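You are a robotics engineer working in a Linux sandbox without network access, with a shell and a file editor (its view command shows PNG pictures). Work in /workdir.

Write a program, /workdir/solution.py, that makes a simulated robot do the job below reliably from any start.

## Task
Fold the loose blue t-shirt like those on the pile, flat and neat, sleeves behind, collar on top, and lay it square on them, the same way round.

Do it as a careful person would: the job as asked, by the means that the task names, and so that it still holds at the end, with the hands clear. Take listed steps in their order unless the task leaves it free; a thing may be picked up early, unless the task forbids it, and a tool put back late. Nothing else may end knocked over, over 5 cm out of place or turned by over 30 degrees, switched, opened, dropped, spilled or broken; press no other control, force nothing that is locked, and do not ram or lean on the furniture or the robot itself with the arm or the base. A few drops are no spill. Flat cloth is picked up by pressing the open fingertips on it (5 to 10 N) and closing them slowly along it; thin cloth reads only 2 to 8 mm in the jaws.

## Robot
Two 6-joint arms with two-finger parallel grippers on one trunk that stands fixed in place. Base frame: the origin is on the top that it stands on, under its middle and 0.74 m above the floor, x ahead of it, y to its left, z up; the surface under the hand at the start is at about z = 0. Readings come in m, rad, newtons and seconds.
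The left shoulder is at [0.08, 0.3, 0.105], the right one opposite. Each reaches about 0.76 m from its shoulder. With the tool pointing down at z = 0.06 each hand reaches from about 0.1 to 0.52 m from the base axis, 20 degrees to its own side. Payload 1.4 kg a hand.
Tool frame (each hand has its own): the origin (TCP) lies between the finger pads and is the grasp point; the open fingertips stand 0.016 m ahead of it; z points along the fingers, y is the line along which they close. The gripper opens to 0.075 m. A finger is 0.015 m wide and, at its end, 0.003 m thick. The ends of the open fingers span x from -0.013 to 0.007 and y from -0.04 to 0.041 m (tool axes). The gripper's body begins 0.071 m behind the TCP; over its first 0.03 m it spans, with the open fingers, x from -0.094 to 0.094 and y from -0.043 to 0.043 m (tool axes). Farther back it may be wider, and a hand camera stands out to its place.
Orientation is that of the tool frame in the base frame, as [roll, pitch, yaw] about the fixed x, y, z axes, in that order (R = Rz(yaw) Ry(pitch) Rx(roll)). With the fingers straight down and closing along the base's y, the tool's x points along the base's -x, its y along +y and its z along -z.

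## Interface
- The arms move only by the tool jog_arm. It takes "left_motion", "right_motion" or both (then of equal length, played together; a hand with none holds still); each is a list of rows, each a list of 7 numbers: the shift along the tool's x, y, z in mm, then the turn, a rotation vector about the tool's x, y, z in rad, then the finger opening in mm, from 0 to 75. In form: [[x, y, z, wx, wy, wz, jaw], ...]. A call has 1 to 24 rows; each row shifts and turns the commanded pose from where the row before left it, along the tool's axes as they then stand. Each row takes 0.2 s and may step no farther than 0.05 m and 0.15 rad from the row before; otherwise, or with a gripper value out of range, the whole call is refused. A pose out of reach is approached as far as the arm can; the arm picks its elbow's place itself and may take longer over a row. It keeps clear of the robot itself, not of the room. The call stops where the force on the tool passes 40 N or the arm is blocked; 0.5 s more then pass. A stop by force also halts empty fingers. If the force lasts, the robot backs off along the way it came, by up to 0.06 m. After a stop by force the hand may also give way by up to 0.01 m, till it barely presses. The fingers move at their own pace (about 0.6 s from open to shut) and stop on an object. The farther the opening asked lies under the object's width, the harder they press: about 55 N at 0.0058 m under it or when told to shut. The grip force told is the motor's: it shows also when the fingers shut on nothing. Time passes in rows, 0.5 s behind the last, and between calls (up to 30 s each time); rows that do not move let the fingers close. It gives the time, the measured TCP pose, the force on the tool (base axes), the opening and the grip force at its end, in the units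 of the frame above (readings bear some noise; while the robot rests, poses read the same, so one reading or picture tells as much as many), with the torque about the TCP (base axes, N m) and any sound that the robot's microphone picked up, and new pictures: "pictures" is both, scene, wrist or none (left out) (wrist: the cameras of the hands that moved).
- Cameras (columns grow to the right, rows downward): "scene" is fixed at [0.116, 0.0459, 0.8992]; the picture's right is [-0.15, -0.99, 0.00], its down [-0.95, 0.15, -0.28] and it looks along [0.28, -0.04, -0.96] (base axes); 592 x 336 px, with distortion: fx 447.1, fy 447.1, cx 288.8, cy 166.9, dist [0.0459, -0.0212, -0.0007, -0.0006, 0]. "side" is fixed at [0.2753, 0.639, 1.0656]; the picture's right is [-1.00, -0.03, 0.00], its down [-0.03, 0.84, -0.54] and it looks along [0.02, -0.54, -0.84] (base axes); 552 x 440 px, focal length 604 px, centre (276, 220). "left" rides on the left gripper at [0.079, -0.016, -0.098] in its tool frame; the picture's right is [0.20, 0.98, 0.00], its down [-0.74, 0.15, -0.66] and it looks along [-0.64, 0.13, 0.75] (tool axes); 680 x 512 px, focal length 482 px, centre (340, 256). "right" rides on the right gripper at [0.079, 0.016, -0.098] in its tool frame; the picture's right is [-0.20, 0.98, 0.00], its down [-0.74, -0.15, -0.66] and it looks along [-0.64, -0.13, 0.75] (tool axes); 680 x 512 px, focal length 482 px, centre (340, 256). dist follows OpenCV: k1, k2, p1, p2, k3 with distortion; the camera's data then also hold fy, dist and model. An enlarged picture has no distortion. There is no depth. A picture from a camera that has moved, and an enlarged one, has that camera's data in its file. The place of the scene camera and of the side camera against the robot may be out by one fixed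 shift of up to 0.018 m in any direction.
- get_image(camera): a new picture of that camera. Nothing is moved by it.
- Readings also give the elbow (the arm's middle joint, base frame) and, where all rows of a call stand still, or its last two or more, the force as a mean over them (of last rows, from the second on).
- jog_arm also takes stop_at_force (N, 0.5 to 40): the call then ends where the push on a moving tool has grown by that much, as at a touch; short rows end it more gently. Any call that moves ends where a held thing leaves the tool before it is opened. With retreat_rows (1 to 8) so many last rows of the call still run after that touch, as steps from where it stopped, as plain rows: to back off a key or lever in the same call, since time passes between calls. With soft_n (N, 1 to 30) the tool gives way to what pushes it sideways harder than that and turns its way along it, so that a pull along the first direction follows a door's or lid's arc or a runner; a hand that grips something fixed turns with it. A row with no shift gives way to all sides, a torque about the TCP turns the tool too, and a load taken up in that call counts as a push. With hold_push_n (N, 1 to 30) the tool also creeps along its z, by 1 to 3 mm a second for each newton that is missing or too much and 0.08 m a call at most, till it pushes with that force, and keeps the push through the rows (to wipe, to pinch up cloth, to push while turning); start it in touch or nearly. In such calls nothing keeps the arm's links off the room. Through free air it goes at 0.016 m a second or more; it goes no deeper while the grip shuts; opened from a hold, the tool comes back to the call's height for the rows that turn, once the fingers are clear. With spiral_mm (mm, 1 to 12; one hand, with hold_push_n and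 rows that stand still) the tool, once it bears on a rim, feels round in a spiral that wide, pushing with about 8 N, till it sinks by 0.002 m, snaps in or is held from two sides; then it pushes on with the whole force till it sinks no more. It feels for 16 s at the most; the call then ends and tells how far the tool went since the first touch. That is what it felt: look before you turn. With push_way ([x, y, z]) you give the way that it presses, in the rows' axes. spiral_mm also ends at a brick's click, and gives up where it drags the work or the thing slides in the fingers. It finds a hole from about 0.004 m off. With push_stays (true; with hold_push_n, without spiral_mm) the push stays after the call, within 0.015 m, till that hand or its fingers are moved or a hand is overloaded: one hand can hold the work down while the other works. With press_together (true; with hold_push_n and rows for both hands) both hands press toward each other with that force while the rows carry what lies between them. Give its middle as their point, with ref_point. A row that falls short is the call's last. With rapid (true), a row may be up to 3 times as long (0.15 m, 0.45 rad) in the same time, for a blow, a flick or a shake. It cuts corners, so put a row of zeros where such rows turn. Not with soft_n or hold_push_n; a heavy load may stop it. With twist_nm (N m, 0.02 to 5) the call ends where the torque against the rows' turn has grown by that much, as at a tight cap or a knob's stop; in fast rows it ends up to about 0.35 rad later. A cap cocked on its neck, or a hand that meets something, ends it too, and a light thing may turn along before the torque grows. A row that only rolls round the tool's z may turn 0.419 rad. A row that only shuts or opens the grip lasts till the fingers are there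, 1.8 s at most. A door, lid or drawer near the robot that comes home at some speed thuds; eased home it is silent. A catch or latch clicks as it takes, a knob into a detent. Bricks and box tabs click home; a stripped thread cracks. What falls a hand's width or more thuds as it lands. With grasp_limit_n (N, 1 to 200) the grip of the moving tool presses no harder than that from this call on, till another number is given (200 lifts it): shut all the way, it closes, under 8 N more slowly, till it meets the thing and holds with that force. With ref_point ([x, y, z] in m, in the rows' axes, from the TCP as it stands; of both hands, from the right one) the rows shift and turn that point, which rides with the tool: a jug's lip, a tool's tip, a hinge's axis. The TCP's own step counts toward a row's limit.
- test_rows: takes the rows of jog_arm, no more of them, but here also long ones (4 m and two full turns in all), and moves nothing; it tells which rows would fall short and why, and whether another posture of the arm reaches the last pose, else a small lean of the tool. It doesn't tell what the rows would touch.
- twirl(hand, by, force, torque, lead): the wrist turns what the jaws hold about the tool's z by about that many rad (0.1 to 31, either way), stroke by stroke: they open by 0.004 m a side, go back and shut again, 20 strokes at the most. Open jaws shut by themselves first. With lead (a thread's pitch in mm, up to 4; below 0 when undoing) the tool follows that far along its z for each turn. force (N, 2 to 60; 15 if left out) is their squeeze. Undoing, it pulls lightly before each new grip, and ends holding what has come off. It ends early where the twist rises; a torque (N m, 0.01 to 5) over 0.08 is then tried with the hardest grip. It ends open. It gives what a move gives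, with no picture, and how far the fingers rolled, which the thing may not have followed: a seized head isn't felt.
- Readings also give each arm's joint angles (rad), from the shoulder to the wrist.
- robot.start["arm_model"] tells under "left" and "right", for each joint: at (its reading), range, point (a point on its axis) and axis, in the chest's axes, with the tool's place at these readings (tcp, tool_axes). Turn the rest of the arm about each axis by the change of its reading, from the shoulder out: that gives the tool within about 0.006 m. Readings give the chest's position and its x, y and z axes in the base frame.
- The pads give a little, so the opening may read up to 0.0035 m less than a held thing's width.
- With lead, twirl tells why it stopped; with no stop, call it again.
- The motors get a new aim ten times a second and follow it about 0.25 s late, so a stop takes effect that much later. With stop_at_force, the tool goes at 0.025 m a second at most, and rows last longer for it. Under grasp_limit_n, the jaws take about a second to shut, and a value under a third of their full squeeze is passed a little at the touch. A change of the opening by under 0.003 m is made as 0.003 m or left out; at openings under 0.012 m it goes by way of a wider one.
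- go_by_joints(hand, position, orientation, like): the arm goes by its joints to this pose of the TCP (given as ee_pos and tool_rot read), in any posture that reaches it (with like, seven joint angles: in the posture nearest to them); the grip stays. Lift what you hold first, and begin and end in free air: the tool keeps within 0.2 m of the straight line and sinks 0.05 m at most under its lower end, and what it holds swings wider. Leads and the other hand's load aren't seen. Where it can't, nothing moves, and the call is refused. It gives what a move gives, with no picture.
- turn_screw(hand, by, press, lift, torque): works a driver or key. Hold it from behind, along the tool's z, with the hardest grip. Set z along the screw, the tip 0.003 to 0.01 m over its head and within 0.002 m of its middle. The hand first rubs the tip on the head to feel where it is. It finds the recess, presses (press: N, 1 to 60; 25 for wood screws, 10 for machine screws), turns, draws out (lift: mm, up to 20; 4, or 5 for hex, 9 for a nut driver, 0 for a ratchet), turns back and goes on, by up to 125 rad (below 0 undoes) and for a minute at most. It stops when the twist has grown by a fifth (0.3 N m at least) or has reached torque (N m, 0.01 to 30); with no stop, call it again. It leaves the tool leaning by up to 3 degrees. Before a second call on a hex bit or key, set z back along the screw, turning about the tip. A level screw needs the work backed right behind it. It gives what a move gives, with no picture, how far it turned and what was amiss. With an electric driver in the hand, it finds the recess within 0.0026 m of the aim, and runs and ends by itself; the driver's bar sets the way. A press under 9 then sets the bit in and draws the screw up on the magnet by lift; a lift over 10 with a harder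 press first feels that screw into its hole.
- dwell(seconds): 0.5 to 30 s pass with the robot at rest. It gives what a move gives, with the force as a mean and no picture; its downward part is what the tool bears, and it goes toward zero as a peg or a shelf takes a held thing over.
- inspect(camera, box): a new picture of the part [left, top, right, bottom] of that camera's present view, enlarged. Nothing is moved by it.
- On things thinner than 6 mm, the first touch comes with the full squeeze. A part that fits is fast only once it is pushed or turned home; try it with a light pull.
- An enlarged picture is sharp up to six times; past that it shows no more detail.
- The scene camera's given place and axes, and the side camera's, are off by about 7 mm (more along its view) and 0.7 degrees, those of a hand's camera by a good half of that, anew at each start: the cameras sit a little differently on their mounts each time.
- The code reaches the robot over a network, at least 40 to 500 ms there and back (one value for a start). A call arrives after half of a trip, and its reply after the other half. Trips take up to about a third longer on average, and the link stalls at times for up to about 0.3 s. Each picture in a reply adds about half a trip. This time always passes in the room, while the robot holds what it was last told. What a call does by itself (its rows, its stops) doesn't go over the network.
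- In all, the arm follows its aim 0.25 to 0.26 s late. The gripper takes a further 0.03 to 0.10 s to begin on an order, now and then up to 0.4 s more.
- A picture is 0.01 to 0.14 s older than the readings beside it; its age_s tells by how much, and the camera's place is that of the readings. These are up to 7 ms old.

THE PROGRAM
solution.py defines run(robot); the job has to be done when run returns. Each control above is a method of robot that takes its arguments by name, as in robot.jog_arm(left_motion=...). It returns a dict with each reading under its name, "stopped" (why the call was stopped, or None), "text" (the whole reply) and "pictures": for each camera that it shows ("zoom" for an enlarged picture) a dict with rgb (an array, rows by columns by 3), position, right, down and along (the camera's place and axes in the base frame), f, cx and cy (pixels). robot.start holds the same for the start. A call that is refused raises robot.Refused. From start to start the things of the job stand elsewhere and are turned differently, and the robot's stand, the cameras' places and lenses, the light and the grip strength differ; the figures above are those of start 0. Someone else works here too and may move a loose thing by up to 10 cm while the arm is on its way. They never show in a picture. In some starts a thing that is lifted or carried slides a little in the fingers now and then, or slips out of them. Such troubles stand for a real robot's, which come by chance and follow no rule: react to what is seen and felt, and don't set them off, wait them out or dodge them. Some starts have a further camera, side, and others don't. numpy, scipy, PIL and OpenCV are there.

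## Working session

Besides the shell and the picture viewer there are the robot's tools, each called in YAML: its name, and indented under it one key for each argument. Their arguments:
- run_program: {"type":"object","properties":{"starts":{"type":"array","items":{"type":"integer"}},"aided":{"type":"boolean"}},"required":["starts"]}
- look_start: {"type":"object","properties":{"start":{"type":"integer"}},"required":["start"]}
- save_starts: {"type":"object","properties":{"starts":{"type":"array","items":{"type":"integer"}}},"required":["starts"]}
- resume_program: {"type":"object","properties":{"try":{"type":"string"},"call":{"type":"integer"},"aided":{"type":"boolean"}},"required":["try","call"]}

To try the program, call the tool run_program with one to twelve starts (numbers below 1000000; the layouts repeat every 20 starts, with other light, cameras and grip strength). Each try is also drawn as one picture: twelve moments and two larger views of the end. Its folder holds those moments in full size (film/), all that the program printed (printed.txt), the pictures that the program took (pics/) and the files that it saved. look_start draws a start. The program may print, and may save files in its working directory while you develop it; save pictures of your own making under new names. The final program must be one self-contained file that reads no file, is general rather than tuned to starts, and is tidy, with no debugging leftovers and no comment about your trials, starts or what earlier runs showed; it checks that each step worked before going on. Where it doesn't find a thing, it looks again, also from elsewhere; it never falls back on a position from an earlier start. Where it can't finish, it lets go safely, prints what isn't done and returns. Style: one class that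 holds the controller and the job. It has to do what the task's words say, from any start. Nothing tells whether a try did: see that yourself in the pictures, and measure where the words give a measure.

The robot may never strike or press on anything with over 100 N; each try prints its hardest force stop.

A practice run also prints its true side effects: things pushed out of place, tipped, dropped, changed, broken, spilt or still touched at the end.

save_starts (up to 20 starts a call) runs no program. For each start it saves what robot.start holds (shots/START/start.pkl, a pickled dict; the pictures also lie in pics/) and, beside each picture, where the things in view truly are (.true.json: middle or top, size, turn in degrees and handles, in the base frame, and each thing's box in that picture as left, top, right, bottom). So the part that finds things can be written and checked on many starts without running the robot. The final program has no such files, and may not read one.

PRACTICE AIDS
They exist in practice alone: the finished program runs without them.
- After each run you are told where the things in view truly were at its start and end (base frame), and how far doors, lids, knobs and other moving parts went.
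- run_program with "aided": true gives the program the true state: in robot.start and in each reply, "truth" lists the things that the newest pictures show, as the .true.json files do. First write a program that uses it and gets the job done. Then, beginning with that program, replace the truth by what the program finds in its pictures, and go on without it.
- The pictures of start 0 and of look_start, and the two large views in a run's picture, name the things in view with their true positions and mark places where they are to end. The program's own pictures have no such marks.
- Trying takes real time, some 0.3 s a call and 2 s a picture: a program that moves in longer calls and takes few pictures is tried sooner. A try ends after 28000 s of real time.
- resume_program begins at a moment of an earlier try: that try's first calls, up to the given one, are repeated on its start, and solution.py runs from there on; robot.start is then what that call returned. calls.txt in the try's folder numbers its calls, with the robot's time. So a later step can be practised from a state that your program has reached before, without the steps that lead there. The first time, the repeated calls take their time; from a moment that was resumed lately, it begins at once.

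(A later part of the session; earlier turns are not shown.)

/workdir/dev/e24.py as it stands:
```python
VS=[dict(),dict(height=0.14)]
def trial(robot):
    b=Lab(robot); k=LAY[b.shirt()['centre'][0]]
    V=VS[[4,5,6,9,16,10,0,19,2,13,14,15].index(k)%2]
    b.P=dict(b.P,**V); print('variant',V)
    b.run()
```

```bash
cd /workdir; ls runs | tail -20; wc -l dev/p1.py dev/p2.py dev/lab2.py dev/e24.py; cat dev/p1.py
```

```text
028_start188
028_start189
028_start190
028_start193
028_start195
028_start196
028_start197
028_start199
029_start200
029_start202
029_start204
029_start205
029_start206
029_start209
029_start210
029_start213
029_start214
029_start215
029_start216
029_start219
  459 dev/p1.py
  573 dev/p2.py
   84 dev/lab2.py
    6 dev/e24.py
 1122 total
"""Folds a t-shirt that lies face down and lays it on a pile of folded ones.

A frame is (x, y, yaw) on the table. In a frame, u runs toward the collar and v to the left of it.
A pose of a hand is (position, rotation, jaw opening in mm, force that it exerts in N).
"""
import cv2
import numpy as np
from scipy.optimize import least_squares, lsq_linear
from scipy.spatial import cKDTree
from scipy.spatial.transform import Rotation

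HANDS = ('left', 'right')
SIDE = {'left': 1, 'right': -1}
UP = np.array([0.0, 0.0, 1.0])
DOWN = np.diag([-1.0, 1.0, -1.0])
FREE = np.zeros(3)

# The arm: its moving joints, their stiffness (N m / rad) and how far friction makes them trail (rad).
JOINTS = [0, 1, 3, 4, 5, 6]
STIFFNESS = np.array([80.0, 80.0, 80.0, 10.0, 10.0, 10.0])
LAG_RISING = np.array([0.007, 0.013, 0.015, 0.018, 0.018, 0.020])
LAG_FALLING = np.array([0.007, 0.013, 0.023, 0.018, 0.018, 0.020])
TIP = 0.016

# Likely size of the unknown errors: a camera's shift and turn, then an arm's base shift and joint offsets.
SCENE_SPREAD = np.repeat([0.012, 0.01], 3)
HAND_SPREAD = np.repeat([0.003, 0.006, 0.02, 0.03, 0.03], 3)

# The cut of the shirt, from the middle of its hem.
HALF_SHIRT = np.array([(0, 0), (0, 0.1665), (0.263, 0.1675), (0.2505, 0.206), (0.336, 0.260), (0.349, 0.253),
                       (0.393, 0.178), (0.436, 0.074), (0.451, 0.054), (0.441, 0.038), (0.435, 0)])
FOLD_LINE = 0.094
HALF_STRIP = np.r_[[(0, 0), (0, FOLD_LINE), (0.428, FOLD_LINE)], HALF_SHIRT[7:]]
# Its outline when flat, with the left side folded in, and with both; and its size when folded in two.
SHIRT, ONE_SLEEVE, STRIP = (np.r_[left, right[-2:0:-1] * [1, -1]] for left, right in
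                            ((HALF_SHIRT, HALF_SHIRT), (HALF_STRIP, HALF_SHIRT), (HALF_STRIP, HALF_STRIP)))
FOLDED = np.array([0.229, 0.189])
PILE_TOP = 0.042

# Where both arms can work on the shirt, and how far it may be set aside from there to clear the pile.
WORK = np.array([0.08, 0.02, 0.0])
ASIDE = np.array([0.0, -0.04, -0.18])

# In the folded shirt's frame: where it is held to be dragged, and the point that it then swivels about.
GRIP = np.array([-0.035, 0.088])
PIVOT = GRIP * (1 - 0.17 / np.linalg.norm(GRIP))

# The foot of the left arm, with a margin.
LEFT_FOOT = np.array([(0.0, 0.24), (0.0, 0.36), (0.122, 0.36), (0.122, 0.24)])

# Spots that the left hand's camera is held over to search the table.
LOOKOUTS = np.array([(0.27, 0.47, 0), (0.45, 0.35, 0), (0.4, 0.05, 0), (0.22, 0.1, 0)])

# The part of the table that is mapped, and the map's cell.
MAP_LOW, MAP_HIGH, CELL = np.array([0.0, -0.42]), np.array([0.74, 0.76]), 0.002


def turn(vector):
    return cv2.Rodrigues(np.asarray(vector, float))[0]


def turn_vector(matrix):
    return Rotation.from_matrix(matrix).as_rotvec()


def wrapped(angle):
    return (angle + np.pi) % (2 * np.pi) - np.pi


def heading(yaw):
    return np.array([np.cos(yaw), np.sin(yaw), 0.0])


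def tool(yaw, lean=0.0, toward=0.0):
    """A tool turned by yaw whose fingers lean out of the vertical in the direction 'toward'."""
    return turn(-lean * heading(toward + np.pi / 2)) @ turn(yaw * UP) @ DOWN


def place(frame, u, v, z=0.0):
    return np.array([frame[0], frame[1], z]) + u * heading(frame[2]) + v * heading(frame[2] + np.pi / 2)


def into(frame, points):
    return (points[..., :2] - frame[:2]) @ turn(frame[2] * UP)[:2, :2]


def out_of(frame, points):
    return points @ turn(frame[2] * UP)[:2, :2].T + frame[:2]


def swivelled(frame, pivot, angle):
    """The frame turned about one of its own points."""
    yaw = frame[2] + angle
    return np.r_[out_of(frame, pivot) - out_of(np.array([0, 0, yaw]), pivot), yaw]


def agree(a, b, distance, angle):
    """Whether two frames lie that close together."""
    return np.hypot(*(a - b)[:2]) < distance and abs(wrapped(a[2] - b[2])) < angle


def box(size):
    return np.array([(-1, -1), (-1, 1), (1, 1), (1, -1)]) * size / 2


def apart(a, b):
    """The gap between two convex polygons; below zero where they overlap."""
    edges = np.r_[a - np.roll(a, 1, 0), b - np.roll(b, 1, 0)]
    normals = edges[:, ::-1] * [1, -1] / np.linalg.norm(edges, axis=1)[:, None]
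    on_a, on_b = a @ normals.T, b @ normals.T
    return max((on_a.min(0) - on_b.max(0)).max(), (on_b.min(0) - on_a.max(0)).max())


def outline_gap(polygon):
    """A function that gives the signed distance of points from the polygon's outline."""
    ends = zip(polygon, np.roll(polygon, -1, 0))
    dots = np.concatenate([np.linspace(a, b, int(np.linalg.norm(b - a) / 0.001) + 1, endpoint=False) for a, b in ends])
    normals = (np.roll(dots, -1, 0) - dots)[:, ::-1] * [-1, 1]
    tree = cKDTree(dots)

    def gap(points):
        distance, nearest = tree.query(points)
        offset = np.sum((points - dots[nearest]) * normals[nearest], 1) / np.linalg.norm(normals[nearest], axis=1)
        return np.where(distance > 0.002, np.copysign(distance, offset), offset)
    return gap


def project(camera, points):
    offset = np.asarray(points, float) - camera['position']
    depth = np.maximum(offset @ camera['along'], 1e-6)
    x, y = offset @ camera['right'] / depth, offset @ camera['down'] / depth
    if 'dist' in camera:
        k1, k2, p1, p2, k3 = camera['dist']
        r2 = np.minimum(x * x + y * y, 1.5)
        gain = 1 + r2 * (k1 + r2 * (k2 + r2 * k3))
        x, y = x * gain + 2 * p1 * x * y + p2 * (r2 + 2 * x * x), y * gain + p1 * (r2 + 2 * y * y) + 2 * p2 * x * y
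    return np.stack([camera['cx'] + camera['f'] * x, camera['cy'] + camera.get('fy', camera['f']) * y], -1)


def sight_lines(camera, pixels):
    lens = np.array([[camera['f'], 0, camera['cx']], [0, camera.get('fy', camera['f']), camera['cy']], [0, 0, 1]], float)
    if not len(pixels):
        return np.zeros((0, 3))
    flat = cv2.undistortPoints(pixels[:, None], lens, np.array(camera.get('dist', np.zeros(5)), float))[:, 0]
    return np.c_[flat, np.ones(len(flat))]


def on_plane(camera, lines, z):
    """Where the sight lines meet the plane at height z, and how far off that is."""
    ways = lines @ np.array([camera['right'], camera['down'], camera['along']])
    reach = (z - camera['position'][2]) / np.minimum(ways[:, 2], -1e-3)
    return (camera['position'] + ways * reach[:, None])[:, :2], reach


def top_view(camera, image, z):
    """The image laid on the plane at height z: rows along x, columns along y, zero where unseen."""
    x, y = np.meshgrid(*(np.arange(a, b, CELL) for a, b in zip(MAP_LOW, MAP_HIGH)), indexing='ij')
    pixel = np.clip(project(camera, np.stack([x, y, np.full_like(x, z)], -1)) - 0.5, -9, 1e4).astype(np.float32)
    return cv2.remap(image.astype(np.float32), pixel[..., 0], pixel[..., 1], cv2.INTER_LINEAR)


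def map_points(mask):
    return np.argwhere(mask) * CELL + MAP_LOW


def map_mask(polygon):
    mask = np.zeros([len(np.arange(a, b, CELL)) for a, b in zip(MAP_LOW, MAP_HIGH)], np.uint8)
    return cv2.fillPoly(mask, [np.round((polygon - MAP_LOW) / CELL)[:, ::-1].astype(np.int32)], 1) > 0


def grown(mask, size):
    return cv2.dilate(mask.astype(np.uint8), np.ones((size, size))) > 0


def shrunk(mask, size):
    return cv2.erode(mask.astype(np.uint8), np.ones((size, size))) > 0


def cloth_and_table(rgb):
    """Masks of the blue cloth and of the light table top."""
    smooth = cv2.GaussianBlur(rgb.astype(np.float32), (0, 0), 0.8)
    red = smooth[..., 0]
    blue = (smooth[..., 2] - red) / (smooth.sum(-1) + 30) > 0.07
    cloth = grown(shrunk(blue, 5), 5)
    return cloth, (red > 0.5 * np.percentile(red, 90)) & ~cloth


def cloth_edge(camera):
    """Sight lines to the places where the cloth ends on the bare table."""
    cloth, table = cloth_and_table(camera['rgb'])
    hidden = grown(shrunk(~cloth & ~table, 7), 15)
    rows, columns = np.nonzero(cloth & ~shrunk(cloth, 3) & grown(table, 7) & ~hidden)
    return sight_lines(camera, np.c_[columns, rows] + 0.5)


def pattern(weights, frame):
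    """The cells of a map that carry weight, as points in the frame, and their shares of the weight."""
    return into(frame, map_points(weights != 0)), weights[weights != 0] / np.abs(weights).sum()


def outline_pattern(polygon):
    """A pattern of cloth inside the polygon and table round it."""
    frame = np.r_[(MAP_LOW + MAP_HIGH) / 2 - polygon.mean(0), 0]
    inside = map_mask(out_of(frame, polygon))
    return pattern(2.0 * inside - grown(inside, 19), frame)


def best_match(evidence, points, weights, yaws, step=1):
    """The frame in which a pattern agrees best with the map of evidence, and its score (1 at best)."""
    cell = step * CELL
    half = int(np.linalg.norm(points, axis=1).max() / cell) + 2
    coarse = cv2.blur(evidence, (step, step))[::step, ::step]
    best = (-np.inf, None)
    for yaw in yaws:
        kernel = np.zeros((2 * half + 1, 2 * half + 1), np.float32)
        np.add.at(kernel, tuple(np.round(out_of(np.array([0, 0, yaw]), points) / cell).astype(int).T + half), weights)
        score = cv2.filter2D(coarse, -1, kernel, borderType=cv2.BORDER_CONSTANT)
        at = np.unravel_index(score.argmax(), score.shape)
        if score[at] > best[0]:
            best = (score[at], np.r_[MAP_LOW + cell * np.array(at), wrapped(yaw)])
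    return best[1], float(best[0])


def silhouette(evidence, spot):
    """The outline of the piece of cloth that lies at the spot or nearest to it; None if there is none."""
    cloth = grown(shrunk(evidence > 0.3, 3), 3).astype(np.uint8)
    shapes = cv2.findContours(cloth, cv2.RETR_EXTERNAL, cv2.CHAIN_APPROX_NONE)[0]
    shapes = [(shape[:, 0, ::-1] * CELL + MAP_LOW).astype(np.float32) for shape in shapes]
    return max((shape for shape in shapes if cv2.contourArea(shape) > 0.012), default=None,
               key=lambda shape: cv2.pointPolygonTest(shape, (float(spot[0]), float(spot[1])), True))


def rectangle(outline, yaw):
    """The frame and size of the rectangle along the outline's straight sides that is turned least from yaw."""
    hull = cv2.convexHull(outline)[:, 0]
    sides = (hull - np.roll(hull, 1, 0)) @ [1, 1j]
    for sharpness in (0, 3, 3):
        slants = np.exp(4j * (np.angle(sides) - yaw))
        yaw += np.angle(np.sum(np.abs(sides) * np.exp(sharpness * slants.real) * slants)) / 4
    flat = into(np.array([0, 0, yaw]), hull)
    middle = out_of(np.array([0, 0, yaw]), (flat.min(0) + flat.max(0)) / 2)
    return np.r_[middle, wrapped(yaw)], np.ptp(flat, axis=0) + CELL


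def flanks(edge, u):
    """How far to the left of its frame the strip's left and right edges lie at u."""
    near = edge[np.abs(edge[:, 0] - u) < 0.02, 1]
    found = [near[np.abs(side * near - FOLD_LINE) < 0.05] for side in (1, -1)]
    return np.array([np.median(v) if len(v) > 3 else side * FOLD_LINE for v, side in zip(found, (1, -1))])


class GiveUp(Exception):
    pass


class ShirtFolder:
    def __init__(self, robot):
        self.robot = robot
        self.last = robot.start
        self.errors = {'scene': np.zeros(6), 'left': np.zeros(15), 'right': np.zeros(15)}
        self.model, self.aim, self.q, self.lag, self.jaw = {}, {}, {}, {}, {}
        chest = np.array(robot.start['chest position'])
        for hand in HANDS:
            m = robot.start['arm_model'][hand]
            axes = np.array(m['axis'])[JOINTS]
            self.model[hand] = dict(
                at=np.array(m['at'])[JOINTS], range=np.array(m['range'])[JOINTS],
                point=np.array(m['point'])[JOINTS] + chest, axis=axes / np.linalg.norm(axes, axis=1)[:, None],
                tcp=np.array(m['tcp']) + chest, tool=Rotation.from_matrix(np.array(m['tool_axes']).T).as_matrix())
            self.jaw[hand] = min(75.0, 1000 * self.last[hand + '_gripper_width'])
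        camera = robot.start['pictures']['left']
        p, R, _ = self.forward('left', self.joints('left'))
        self.mount = R.T @ (camera['position'] - p), R.T @ np.array([camera['right'], camera['down'], camera['along']]).T
        self.cut = SHIRT
        self.bare = self.motif = None

    # Kinematics

    def forward(self, hand, q):
        """The tool's pose as the robot reads it at these joint angles, and its Jacobian."""
        m = self.model[hand]
        R, t = np.eye(3), np.zeros(3)
        points, axes = np.empty((6, 3)), np.empty((6, 3))
        for i in range(6):
            points[i], axes[i] = R @ m['point'][i] + t, R @ m['axis'][i]
            step = turn(axes[i] * (q[i] - m['at'][i]))
            R, t = step @ R, step @ (t - points[i]) + points[i]
        p = R @ m['tcp'] + t
        return p, R @ m['tool'], np.r_[np.cross(axes, p - points).T, axes.T]

    def actual(self, hand, q):
        """The same with the arm's errors put right."""
        p, R, J = self.forward(hand, q + self.errors[hand][9:])
        return p + self.errors[hand][6:9], R, J

    def inverse(self, hand, p, R, q=None):
        """Joint angles that truly reach p, as near to the rotation R as the arm can be there."""
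        m = self.model[hand]
        if q is None:
            q = m['at'].copy()
            radial = self.radial(hand, p)
            q[0] = radial * m['axis'][0, 2]
            q[5] = np.clip(wrapped(np.arctan2(-R[0, 1], R[1, 1]) - radial) * m['axis'][5, 2], -2, 2)
        weight = np.array([1, 1, 1, 0.05, 0.05, 0.05])
        low, high = m['range'][:, 0] + 0.05, m['range'][:, 1] - 0.05
        low[2], high[3] = 0.6, 1.38
        q = np.clip(q, low, high)
        for _ in range(30):
            at, rot, J = self.actual(hand, q)
            error = np.r_[p - at, cv2.Rodrigues(R @ rot.T)[0].ravel()] * weight
            change = lsq_linear(np.r_[J * weight[:, None], 1e-3 * np.eye(6)], np.r_[error, np.zeros(6)], method='bvls',
                                bounds=(np.maximum(low - q, -0.4), np.minimum(high - q, 0.4))).x
            q = q + change
            if np.abs(change).max() < 2e-3:
                break
        return q

    def radial(self, hand, p):
        base = self.model[hand]['point'][0]
        return np.arctan2(p[1] - base[1], p[0] - base[0])

    def joints(self, hand):
        return np.array(self.last[hand + '_joint angles'])[JOINTS]

    def measured(self, hand):
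        return self.actual(hand, self.joints(hand))[:2]

    def planned(self, hand):
        return self.actual(hand, self.q[hand])[:2]

    # Motion

    def anchor(self, hand):
        """Gives the arm an absolute aim where it stands, so that the relative rows start from a known pose."""
        self.q[hand], self.lag[hand] = self.joints(hand), np.zeros(6)
        p, R = np.array(self.last[hand + '_ee_pos']), self.last[hand + '_tool_rot']
        self.aim[hand] = (p, Rotation.from_euler('xyz', R).as_matrix())
        self.last = self.robot.go_by_joints(hand=hand, position=p.tolist(), orientation=list(R))

    def motor_aim(self, hand, p, R, force):
        """The pose to command so that the soft joints, with their friction, reach p and R and exert the force."""
        q = self.inverse(hand, p, R, self.q[hand])
        self.lag[hand] = np.clip(self.lag[hand] + 4 * (q - self.q[hand]), -LAG_FALLING, LAG_RISING)
        self.q[hand] = q
        give = force @ self.actual(hand, q)[2][:3] / STIFFNESS
        limits = self.model[hand]['range']
        return self.forward(hand, np.clip(q + self.lag[hand] + give, limits[:, 0] + 0.01, limits[:, 1] - 0.01))[:2]

    def play(self, paths, **options):
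        """Moves the hands together along their lists of poses."""
        rows = {hand: [] for hand in paths}
        for k in range(max(map(len, paths.values()))):
            steps = {hand: path[min(k, len(path) - 1)] for hand, path in paths.items()}
            aims = {hand: self.motor_aim(hand, p, R, force) for hand, (p, R, _, force) in steps.items()}
            parts = int(max(max(np.linalg.norm(p - self.aim[hand][0]) / 0.049,
                                np.linalg.norm(turn_vector(self.aim[hand][1].T @ R)) / 0.148)
                            for hand, (p, R) in aims.items())) + 1
            for hand, (p, R) in aims.items():
                p0, R0 = self.aim[hand]
                spin = turn_vector(R0.T @ R) / parts
                self.jaw[hand] = float(steps[hand][2])
                for i in range(parts):
                    shift = (R0 @ turn(spin * i)).T @ (p - p0) * 1000 / parts
                    rows[hand].append([*map(float, shift), *map(float, spin), self.jaw[hand]])
                self.aim[hand] = (p, R)
        for i in range(0, len(rows[hand]), 24):
            self.last = self.robot.jog_arm(**{hand + '_motion': rows[hand][i:i + 24] for hand in rows}, **options)
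            if self.last['stopped'] or 'out of reach' in self.last['text']:
                for hand in paths:
                    self.anchor(hand)
                return False
        return True

    def line(self, hand, *stops, step=0.025, start=None):
        """Poses along straight lines through the stops."""
        p0, R0, jaw0, force0 = start or (*self.planned(hand), self.jaw[hand], FREE)
        path = []
        for p, R, jaw, force in stops:
            spin = turn_vector(R0.T @ R)
            n = int(max(np.linalg.norm(p - p0) / step, np.linalg.norm(spin) / 0.11)) + 1
            path += [(p0 + (p - p0) * t, R0 @ turn(spin * t), jaw0 + (jaw - jaw0) * t, force0 + (force - force0) * t)
                     for t in np.arange(1, n + 1) / n]
            p0, R0, jaw0, force0 = p, R, jaw, force
        return path

    def swing(self, hand, p, R, jaw):
        """Poses of a free move by the joints that doesn't dip on its way."""
        q0, q1 = self.q[hand], self.inverse(hand, p, R)
        p0, R0, _ = self.actual(hand, q0)
        p1, R1, _ = self.actual(hand, q1)
        n = int(max(np.linalg.norm(p1 - p0) / 0.036, np.linalg.norm(turn_vector(R0.T @ R1)) / 0.115)) + 1
        path = []
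        for t in np.arange(1, n + 1) / n:
            at, rot, _ = self.actual(hand, q0 + (q1 - q0) * t)
            at[2] = max(at[2], p0[2] + (p1[2] - p0[2]) * t)
            path.append((at, rot, jaw, FREE))
        return path

    @staticmethod
    def touching(spot, R, jaw):
        """The TCP's place when the middle of the fingertips is over the spot and their lowest corner at its height."""
        return spot - TIP * R[:, 2] + UP * (abs(R[2, 1]) * (jaw / 2000 + 0.002) + abs(R[2, 0]) * 0.005)

    # Seeing

    def snap(self, name):
        picture = self.robot.get_image(camera=name)['pictures'][name]
        return dict(picture, name=name, q=self.joints(name) if name in HANDS else None)

    def corrected(self, view):
        """The picture with its camera's errors put right."""
        name, errors = view['name'], self.errors[view['name']]
        if name in HANDS:
            p, R, _ = self.forward(name, view['q'])
            true_p, true_R, _ = self.actual(name, view['q'])
            position = true_p + true_R @ (R.T @ (view['position'] - p) + errors[:3])
            rotation = true_R @ turn(errors[3:6]) @ R.T
        else:
            position, rotation = view['position'] + errors[:3], turn(errors[3:6])
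        return dict(view, position=position, **{axis: rotation @ view[axis] for axis in ('right', 'down', 'along')})

    def evidence(self, view, z):
        """A map that is 1 on cloth, -1 on the table and 0 where neither is seen."""
        cloth, table = cloth_and_table(view['rgb'])
        return top_view(self.corrected(view), 1.0 * cloth - table, z)

    def fit_cameras(self, views, shirt):
        """Fits the errors of these cameras and arms to the flat shirt's outline; gives each picture's agreement."""
        gap = outline_gap(SHIRT)
        names = sorted({view['name'] for view in views})
        spreads = [HAND_SPREAD if name in HANDS else SCENE_SPREAD for name in names]
        sightings = []
        for view in views:
            lines = cloth_edge(view)
            points, reach = on_plane(self.corrected(view), lines, 0.002)
            leeway = 0.025 + 0.12 * reach * (view['name'] in HANDS)
            chosen = np.flatnonzero(np.abs(gap(into(shirt, points))) < np.minimum(leeway, 0.09))
            chosen = chosen[::len(chosen) // 150 + 1]
            noise = 0.0005 + 0.008 * reach[chosen] ** 2 if view['name'] in HANDS else 0.001
            sightings.append((view, lines[chosen], noise))

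        def misfits(x):
            for name, spread, part in zip(names, spreads, np.split(x[3:], np.cumsum([len(s) for s in spreads]))):
                self.errors[name] = part * spread
            frame = shirt + 0.01 * x[:3]
            return [gap(into(frame, on_plane(self.corrected(view), lines, 0.002)[0])) / noise
                    for view, lines, noise in sightings]

        def cost(x, scale):
            misfit = np.concatenate(misfits(x))
            drift = [self.actual(view['name'], view['q'])[0] - self.forward(view['name'], view['q'])[0]
                     for view in views if view['name'] in HANDS]
            return np.r_[misfit / np.sqrt(1 + np.abs(misfit) / scale + (misfit / scale) ** 2),
                         4 * x[3:], 400 * np.ravel(drift)]

        x = np.concatenate([np.zeros(3)] + [self.errors[name] / spread for name, spread in zip(names, spreads)])
        for scale in (30, 8, 3):
            x = least_squares(cost, x, args=(scale,), max_nfev=8).x
        return [np.mean(np.abs(m) < 4) if len(m) else 0.0 for m in misfits(x)]
```

```bash
cd /workdir; sed -n 1,420p dev/p2.py
```

```text
    def overview(self, views, z):
        return np.clip(sum(self.evidence(view, z) for view in views), -1, 1)

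    def look_down(self, spot):
        """Pictures from the left hand's camera straight above the spot, with the fingers shut and open."""
        top = heading(self.radial('left', spot) - 0.7)
        R = np.array([np.cross(top, UP), -top, -UP]).T @ self.mount[1].T
        p = np.array([spot[0], spot[1], 0.38]) - 0.03 * top - R @ self.mount[0]
        views = []
        for jaw in (0, 75):
            self.go({'left': (p, R, jaw)})
            views.append(self.snap('left'))
        return views

    def match_shirt(self, views, near):
        """The frame in which the shirt's present outline fits the pictures, the edges in that frame, and a score."""
        yaws = np.arange(-np.pi, np.pi, 0.1) if near is None else near[2] + np.linspace(-0.4, 0.4, 9)
        frame, score = best_match(self.overview(views, 0.003), *outline_pattern(self.cut - [0.25, 0]), yaws, step=3)
        frame[:2] = place(frame, -0.25, 0)[:2]
        gap = outline_gap(self.cut)
        points = np.concatenate([on_plane(self.corrected(view), cloth_edge(view), 0.003)[0] for view in views])
        close = points[np.abs(gap(into(frame, points))) < 0.03]
        frame = least_squares(lambda x, first=frame: np.r_[gap(into(x, close)), 0.1 * (x - first)], frame,
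                              loss='cauchy', f_scale=0.005, x_scale=0.01).x
        self.note('shirt', frame, round(score, 2))
        return frame, into(frame, points), score

    def find_shirt(self, near=None):
        """The shirt's frame and the cloth's edges in it. Where the scene camera fails, the hand's camera helps."""
        self.park(*HANDS)
        views, lookouts = [], list(LOOKOUTS)
        while True:
            scene = self.snap('scene')
            frame, edge, score = self.match_shirt([scene, *views], near)
            if score > 0.55:
                self.bare = (self.evidence(scene, 0.003) < -0.5) & grown(map_mask(out_of(frame, self.cut)), 35)
                return frame, edge
            if not lookouts:
                raise GiveUp('no shirt lies spread out on the table')
            views += self.look_down(lookouts.pop())
            self.park('left')

    def undisturbed(self):
        """Whether the table round the shirt is still as bare as when the shirt was last found."""
        strayed = shrunk(self.bare & (self.evidence(self.snap('scene'), 0.003) > 0.5), 5)
        self.note('strayed', strayed.sum())
        return strayed.sum() < 15

    def find_hem(self, near):
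        """The frame of the strip's lower half, from the middle of its hem."""
        view = self.snap('scene')
        edge = into(near, on_plane(self.corrected(view), cloth_edge(view), 0.005)[0])
        hem = edge[(np.abs(edge[:, 0]) < 0.05) & (np.abs(edge[:, 1]) < 0.06), 0]
        u = np.median(hem) if len(hem) > 10 else 0.0
        self.note('hem', u, flanks(edge, u + 0.03), flanks(edge, u + 0.17))
        low, high = flanks(edge, u + 0.03).mean(), flanks(edge, u + 0.17).mean()
        return np.r_[place(near, u, low)[:2], near[2] + (high - low) / 0.14]

    def see_folded(self, near, z, beside):
        """A folded shirt near this frame, other than the one beside it: its frame, size and print; or None."""
        for _ in range(3):
            views = self.look_down(near)
            evidence = self.overview(views, z)
            if beside is not None:
                evidence[map_mask(out_of(beside, box(FOLDED + 0.03)))] = 0
            outline = silhouette(evidence, near)
            if outline is None:
                return None
            frame, size = rectangle(outline, near[2])
            if agree(frame, near, 0.04, np.pi):
                break
            near = frame
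        inside = shrunk(map_mask(cv2.convexHull(outline)[:, 0]), 13)
        face = self.overview(views, z + 0.01) * inside
        score = 1.0
        if self.motif:
            yaws = frame[2] + np.add.outer(np.arange(4) * np.pi / 2, np.linspace(-0.15, 0.15, 7)).ravel()
            turned, score = best_match(face, *self.motif, yaws)
            frame, size = rectangle(outline, turned[2])
        self.note('folded', frame, size, round(score, 2), round(cv2.contourArea(outline) / np.prod(size), 2))
        if score < 0.35 or np.abs(size - FOLDED).max() > 0.08:
            return None
        return frame, size, pattern((face - face[inside].mean()) * inside, frame)

    def find_folded(self, near, z, beside, name):
        for spot in (near, *LOOKOUTS):
            found = self.see_folded(spot, z, beside)
            if found:
                return found
        raise GiveUp(name + ' is not to be seen')

    def find_bundle(self, near, pile):
        """The frame and size of the shirt that has been folded. Its print is kept to tell which way things lie."""
        frame, size, self.motif = self.find_folded(near, 0.012, pile, 'the folded shirt')
        return frame, size

    def find_pile(self, near, bundle):
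        return self.find_folded(near, 0.03, bundle, 'the pile')[0]

    # Handling

    def go(self, goals):
        """Swings the hands to (position, rotation, jaw)."""
        if not any(self.play({hand: self.swing(hand, *goal) for hand, goal in goals.items()}) for _ in range(3)):
            raise GiveUp('an arm cannot get where it is needed')

    def park(self, *hands):
        rest = {'left': (np.array([0.22, 0.47, 0.15]), tool(0.8, 0.2, 0.8), 75),
                'right': (np.array([0.3, -0.3, 0.13]), tool(0.0, 0.1, 0.0), 75)}
        goals = {hand: rest[hand] for hand in hands if np.linalg.norm(self.planned(hand)[0] - rest[hand][0]) > 0.005}
        if goals:
            self.go(goals)

    def tip(self, hand):
        """The spot on the table under the fingertips."""
        p, R = self.measured(hand)
        return (p + TIP * R[:, 2]) * [1, 1, 0]

    def holds(self, hand, least=0.0006):
        return self.last[hand + '_gripper_width'] > least

    def hover(self, spots, height=0.05):
        """Brings the fingertips over their spots; spots: hand -> (spot, rotation, jaw)."""
        self.go({hand: (self.touching(spot, R, jaw) + height * UP, R, jaw) for hand, (spot, R, jaw) in spots.items()})

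    def press(self, spots, push):
        paths = {}
        for hand, (spot, R, jaw) in spots.items():
            p = self.touching(spot, R, jaw)
            paths[hand] = (self.line(hand, (p + 0.026 * UP, R, jaw, FREE), step=0.015) +
                           [(p + z * UP, R, jaw, FREE) for z in np.linspace(0.02, 0, 6)] +
                           [(p, R, jaw, -share * push * UP) for share in (0.5, 1, 1)])
        return self.play(paths)

    def rise(self, hands, height=0.07):
        poses = {hand: self.planned(hand) for hand in hands}
        self.play({hand: [(p, R, self.jaw[hand], FREE)] + self.line(hand, (p + height * UP, R, self.jaw[hand], FREE))
                   for hand, (p, R) in poses.items()})

    def rub(self, spots, push, friction=0.6):
        """Poses that press the fingertips along a list of (spot, rotation, jaw), against the friction."""
        path = []
        for (before, _, _), (spot, R, jaw) in zip(spots, spots[1:]):
            way = (spot - before) / max(np.linalg.norm(spot - before), 0.004)
            path.append((self.touching(spot, R, jaw), R, jaw, push * (friction * way - UP)))
        return path

    def pinch(self, grips, push, height=0.045, check=None):
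        """Pinches up edges of cloth; grips: hand -> (spot of the inner finger, way to the outer one, rotation, jaw).

        The inner finger stays on its spot while the outer one sweeps the edge toward it. What the friction has held
        the hand back by is measured and made up for before the outer finger meets the edge. A check, if given, has
        to pass just before the hands go down. Gives the hands that have a firm hold.
        """
        lead = {hand: np.zeros(3) for hand in grips}

        def spot(hand, width):
            inner, outward = grips[hand][:2]
            return inner + outward * width / 2000 + lead[hand]

        def sweep(hand, widths):
            _, outward, R, _ = grips[hand]
            return [(self.touching(spot(hand, width), R, width), R, width, -push * (UP + 0.9 * outward * (width > 0)))
                    for width in widths]

        spots = {hand: (spot(hand, jaw), R, jaw) for hand, (_, _, R, jaw) in grips.items()}
        self.hover(spots, height)
        if not ((check is None or check()) and self.press(spots, push) and
                self.play({hand: sweep(hand, jaw - np.array([0, 6, 12, 12])) for hand, (_, _, jaw) in spots.items()})):
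            return []
        for hand in grips:
            lead[hand] = np.clip((spot(hand, self.jaw[hand]) - self.tip(hand)) * [0.8, 0.8, 0], -0.012, 0.012)
        self.play({hand: sweep(hand, [*np.linspace(self.jaw[hand], 0, 8), 0, 0]) for hand in grips})
        return [hand for hand in grips if self.holds(hand, 0.0013) and not self.holds(hand, 0.02)]

    def carry(self, paths):
        """Moves pinched cloth along the paths till their end or till it slips; gives the index of the pose reached."""
        hand, path = next(iter(paths.items()))
        reached = 0
        for _ in range(3):
            if self.play({hand: path[reached:] for hand, path in paths.items()}):
                return len(path) - 1
            here = self.measured(hand)[0]
            reached = int(np.argmin([np.linalg.norm(pose[0] - here) for pose in path]))
            if not all(map(self.holds, paths)):
                break
        return reached

    def let_go(self, ways, wipe=0.02, jaw=30, lift=0.07):
        """Opens the jaws and wipes the pinched edge out along the way given for each hand."""
        paths = {}
        for hand, way in ways.items():
            p, R = self.planned(hand)
            paths[hand] = [(p, R, max(width, self.jaw[hand]), FREE) for width in (14, jaw, jaw)] + self.line(
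                hand, (p + wipe * way + 0.006 * UP, R, jaw, FREE), (p + (wipe + 0.005) * way + lift * UP, R, jaw, FREE),
                step=0.02, start=(p, R, jaw, FREE))
        if not self.play(paths):
            self.rise(ways, lift)

    def shove(self, frames):
        """Slides and turns folded cloth through these frames under the left hand's open fingertips."""
        slack = np.clip(0.5 * (frames[-1][2] - frames[0][2]), -0.18, 0.18)
        frames = [frame + [0, 0, slack * t] for frame, t in zip(frames, np.linspace(0, 1, len(frames)))]
        yaw = np.mean([self.radial('left', frame) - frame[2] for frame in frames])
        reach = max(np.hypot(*(frame - self.model['left']['point'][0])[:2]) for frame in frames)
        lean = np.clip(3 * (reach - 0.42), 0, 0.5)
        spots = [(place(frame, 0, 0, 0.006), tool(frame[2] + yaw, lean, frame[2] + yaw), 75) for frame in frames]
        self.hover({'left': spots[0]})
        if self.press({'left': spots[0]}, self.P['shove']):
            self.play({'left': self.rub(spots + spots[-1:], self.P['shove'])})
        self.rise(['left'])

    # Laying the shirt out

    def work_place(self, shirt, edge):
        """The frame nearest to the best one in which the shirt lies clear of the other cloth that is in view."""
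        others = out_of(shirt, edge[outline_gap(SHIRT)(edge) > 0.035])
        gap = outline_gap(self.cut)
        frames = np.linspace(WORK, WORK + ASIDE, 14)
        return next((frame for frame in frames if np.sum(gap(into(frame, others)) < 0.05) < 10), frames[-1])

    def slide_shirt(self, start, goal):
        """Slides the shirt over the table under both hands, each placed so that it draws more cloth than it pushes."""
        holds, spots = {}, {}
        for hand, side in SIDE.items():
            v = side * min(0.135, (side * self.cut[:, 1]).max() - 0.04)
            shift = place(goal, 0.23, v) - place(start, 0.23, v)
            ahead = shift @ heading(start[2]) / max(np.linalg.norm(shift), 0.001)
            holds[hand] = (max(0.22 + 0.12 * ahead, 0.0 if self.cut is SHIRT else 0.2), v)
            spot = place(start, *holds[hand], 0.002)
            spots[hand] = (spot, tool(start[2], 0.3 * (spot[0] > 0.45), start[2]), 40)
        way = max(np.linalg.norm(place(goal, *hold) - place(start, *hold)) for hold in holds.values())
        steps = np.linspace(0, 1, int(way / 0.015) + 3)
        self.hover(spots)
        if self.undisturbed() and self.press(spots, 4):
            self.play({hand: self.rub([(place(start + (goal - start) * t, u, v + 0.002 * SIDE[hand] * min(1, 3 * t), 0.002),
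                                        turn((goal[2] - start[2]) * t * UP) @ spots[hand][1], 40) for t in steps], 4)
                       for hand, (u, v) in holds.items()})
        self.rise(HANDS)

    def put_right(self, slack, shirt=None):
        """Slides the shirt to where both hands reach all of it, and gives its frame.

        The flat shirt is first brought in line and then drawn toward the robot, which pulls out any pleat.
        """
        for slides in range(6):
            shirt, edge = self.find_shirt(shirt)
            if abs(shirt[2]) > 1.2:
                raise GiveUp('the shirt does not lie with its hem toward the robot')
            goal = self.work_place(shirt, edge)
            self.note('work', goal)
            if agree(shirt, goal, slack + 0.003 * slides, 3 * slack + 0.015 * slides):
                return shirt
            if self.cut is SHIRT and max(abs(into(goal, shirt)[1]) / 0.025, abs(shirt[2] - goal[2]) / 0.09) > 1:
                goal = np.r_[place(goal, 0.04, 0)[:2], goal[2]]
            self.slide_shirt(shirt, goal)
        raise GiveUp('the shirt cannot be laid out before the robot')

    def calibrate(self, shirt):
        """Looks at the flat shirt with all cameras and finds the errors of arms and cameras from its outline."""
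        views = [self.snap('scene')]
        for hand, side in SIDE.items():
            for u, v, yaw, lean, toward in ((0.12, 0.12, -0.9, 0.1, -0.9), (0.38, 0.18, -2.1, 0.2, -0.8),
                                            (0.33, 0.2, -1.57, 0.2, -1.2)):
                self.go({hand: (place(shirt, u, side * v, 0.125), tool(side * yaw, lean, side * toward), 75)})
                views.append(self.snap(hand))
            self.park(hand)
        if not self.undisturbed():
            return False
        before = dict(self.errors)
        agreement = self.fit_cameras(views, shirt)
        self.note('cal', np.array(agreement))
        if np.mean(agreement) < 0.75:
            self.errors = before
        return self.errors is not before

    # Folding

    def lay_flap(self, hand, shirt, rim, splay, skew):
        """Takes the cloth at this point of its rim and lays it over the fold line; skew draws it toward the collar."""
        side = SIDE[hand]
        ahead, across = heading(shirt[2]), side * heading(shirt[2] + np.pi / 2)
        outward = heading(shirt[2] + side * (np.pi / 2 + splay))

        def rotation(t):
            yaw = shirt[2] + side * splay * (1 - t)
            return tool(yaw, 0.18 * (1 - t), yaw - side * np.pi / 2)

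        spot = place(shirt, rim[0], side * rim[1], -0.001) - 0.025 * outward
        if not self.pinch({hand: (spot, outward, rotation(0), 46)}, 2.5, check=self.undisturbed):
            self.let_go({hand: outward}, wipe=0.005)
            return
        start = self.tip(hand)
        bite = (spot - start) @ outward
        end = place(shirt, rim[0] + skew, side * (self.P['mirror'] - rim[1] + bite), 0.018 if side > 0 else 0.024)
        path = []
        for angle in np.linspace(0, np.pi, 17):
            t = (1 - np.cos(angle)) / 2
            tip = start + (end - start) * t + (0.045 * UP - 0.03 * ahead) * np.sin(angle)
            path.append((tip - TIP * rotation(t)[:, 2], rotation(t), 0, FREE))
        self.carry({hand: path})
        self.let_go({hand: -across})

    def fold_side(self, hand, shirt, folded):
        """Lays a sleeve, with its side of the body, over the back, until nothing is left outside the fold line."""
        side, flat = SIDE[hand], self.cut
        cuff = SHIRT[3] + 0.75 * (SHIRT[4] - SHIRT[3])
        flap = (cuff, 0.55, 0.035)
        for _ in range(5):
            self.lay_flap(hand, shirt, *flap)
            self.cut = folded
            shirt, edge = self.find_shirt(shirt)
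            edge = edge[outline_gap(flat)(edge) < 0.015] * [1, side]
            outside = edge[edge[:, 1] > FOLD_LINE + 0.04]
            self.note('outside', hand, len(outside), edge[:, 1].max())
            if len(outside) < 15:
                return shirt
            if np.linalg.norm(outside - cuff, axis=1).min() < 0.015:
                self.cut = flat
                shirt, flap = self.find_shirt(shirt)[0], (cuff, 0.55, 0.035)
            else:
                flap = (np.median(outside[outside[:, 1] > outside[:, 1].max() - 0.01], axis=0), 0.0, 0.0)
        raise GiveUp(f'the {hand} sleeve cannot be folded in')

    def shoulder_tool(self, hand, strip, forward, splay):
        """A hand that leans in from its side, so that both have room at the narrow strip, and forward."""
        inward = strip[2] - SIDE[hand] * np.pi / 2
        return turn(-forward * heading(strip[2] + np.pi / 2)) @ tool(inward + SIDE[hand] * splay, self.P['lean'], inward)

    def take_shoulders(self, strip, edge):
        """Pinches up the far corners of the strip; says whether both hands hold."""
        P = self.P
        corners = {}
        for (hand, side), flank in zip(SIDE.items(), flanks(edge, 0.395)):
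            v = flank - side * P['inset']
            top = edge[(np.abs(edge[:, 0] - 0.43) < 0.025) & (np.abs(edge[:, 1] - v + side * 0.004) < 0.005), 0]
            corners[hand] = place(strip, min(np.median(top), 0.438) if len(top) else 0.43, v, -0.001)
        empty = list(HANDS)
        for attempt in range(2):
            ways = {hand: heading(strip[2] + SIDE[hand] * P['splay']) for hand in empty}
            held = self.pinch({hand: (corners[hand] - (P['depth'] + 0.006 * attempt) * way, way,
                                      self.shoulder_tool(hand, strip, -P['tilt'], P['splay']), P['jaw'] + 6 * attempt)
                               for hand, way in ways.items()}, P['push'] + attempt, check=None if attempt else self.undisturbed)
            empty = [hand for hand in empty if hand not in held]
            if not empty:
                return True
            self.let_go({hand: ways[hand] for hand in empty}, wipe=0.005, lift=0.04)
            if len(empty) == 2:
                return False
        self.let_go({hand: heading(strip[2]) for hand in HANDS if hand not in empty}, wipe=0.01, lift=0.05)
        return False

    def lay_over(self, strip, middle):
        """Draws the held strip away from the robot and lays its shoulders on the hem. Gives the frame of the result.

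        If a shoulder slips early, the strip is laid back, and it gives None.
        """
        pull, ahead = 0.11, heading(strip[2])
        start = {hand: self.tip(hand) for hand in HANDS}

        def pulled(hand, t):
            R = self.shoulder_tool(hand, strip, 0.45 * t, self.P['splay'])
            return start[hand] + pull * t * ahead + 0.025 * min(1, 4 * t) * UP - TIP * R[:, 2], R, 0, FREE

        def arched(hand, angle):
            t = (1 - np.cos(angle)) / 2
            far = start[hand] + pull * ahead + 0.025 * UP
            near = place(lower, self.P['lay'] - into(lower, far)[0], into(strip, far)[1] - middle + self.P['shear'], 0.038)
            R = self.shoulder_tool(hand, strip + (lower - strip) * t, 0.45 - 0.4 * t + 0.2 * np.sin(angle), self.P['splay'] * (1 - t))
            return far + (near - far) * t + 0.11 * np.sin(angle) * UP - TIP * R[:, 2], R, 0, FREE

        self.carry({hand: [pulled(hand, t) for t in np.linspace(0, 1, 10)] for hand in HANDS})
        if all(map(self.holds, HANDS)):
            lower = self.find_hem(np.r_[place(strip, pull, 0)[:2], strip[2]])
            paths = {hand: [arched(hand, angle) for angle in np.linspace(0, np.pi, 21)] for hand in HANDS}
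            reached = self.carry(paths)
            if reached > 15:
                self.let_go({hand: -heading(lower[2]) for hand in HANDS}, wipe=self.P['wipe'], lift=0.06)
                return np.r_[place(lower, 0.095, 0)[:2], wrapped(lower[2] + np.pi)]
            self.play({hand: path[reached::-1] for hand, path in paths.items()})
        self.let_go({hand: ahead for hand in HANDS}, wipe=0.005, lift=0.05)
        return None

    def fold_half(self, strip):
        """Folds the strip in two, collar on top, and gives the frame of the result."""
        home = strip
        for _ in range(6):
            strip, edge = self.find_shirt(strip)
            if not agree(strip, home, 0.04, 0.15):
                self.shove([np.r_[place(frame, 0.07, 0)[:2], frame[2]] for frame in np.linspace(strip, home, 12)])
            elif self.take_shoulders(strip, edge):
                bundle = self.lay_over(strip, flanks(edge, 0.395).mean())
                if bundle is not None:
                    self.park('right')
                    return bundle
        raise GiveUp('the shirt cannot be folded in two')

    # Stacking

    @staticmethod
    def route(start, goal):
        """Frames from start to goal that swing out round the pile."""
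        middle = np.array([goal[0], 0.7 * start[1] + 0.3 * goal[1], (start[2] + goal[2]) / 2])
        steps = int(max(np.linalg.norm((goal - start)[:2]) / 0.015, abs(goal[2] - start[2]) / 0.1)) + 3
        return [(1 - t) ** 2 * start + 2 * t * (1 - t) * middle + t ** 2 * goal for t in np.linspace(0, 1, steps)]

    def landing(self, pile):
        """Where the drag has to aim so that the shirt, which lags behind the hand, comes to lie on the pile."""
        return np.r_[place(pile, *self.P['offset'])[:2], pile[2] + self.P['bias']]

    def waiting_place(self, pile):
        """The frame beside the pile from which the folded shirt, drawn by its left side, trails onto the pile."""
        options = []
        for swivel in np.arange(-0.6, 1.2, 0.03):
            frame = last = swivelled(self.landing(pile), PIVOT, -swivel)
            while apart(out_of(frame, box(FOLDED)), out_of(pile, box(FOLDED))) < 0.04:
                frame = np.r_[out_of(frame, -0.05 * GRIP), frame[2]]
            swept = np.r_[out_of(frame, box(FOLDED)), out_of(last, box(FOLDED))].astype(np.float32)
            cramped = max(0, swept[:, 0].max() - 0.64) + max(0, -apart(cv2.convexHull(swept)[:, 0], LEFT_FOOT))
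```

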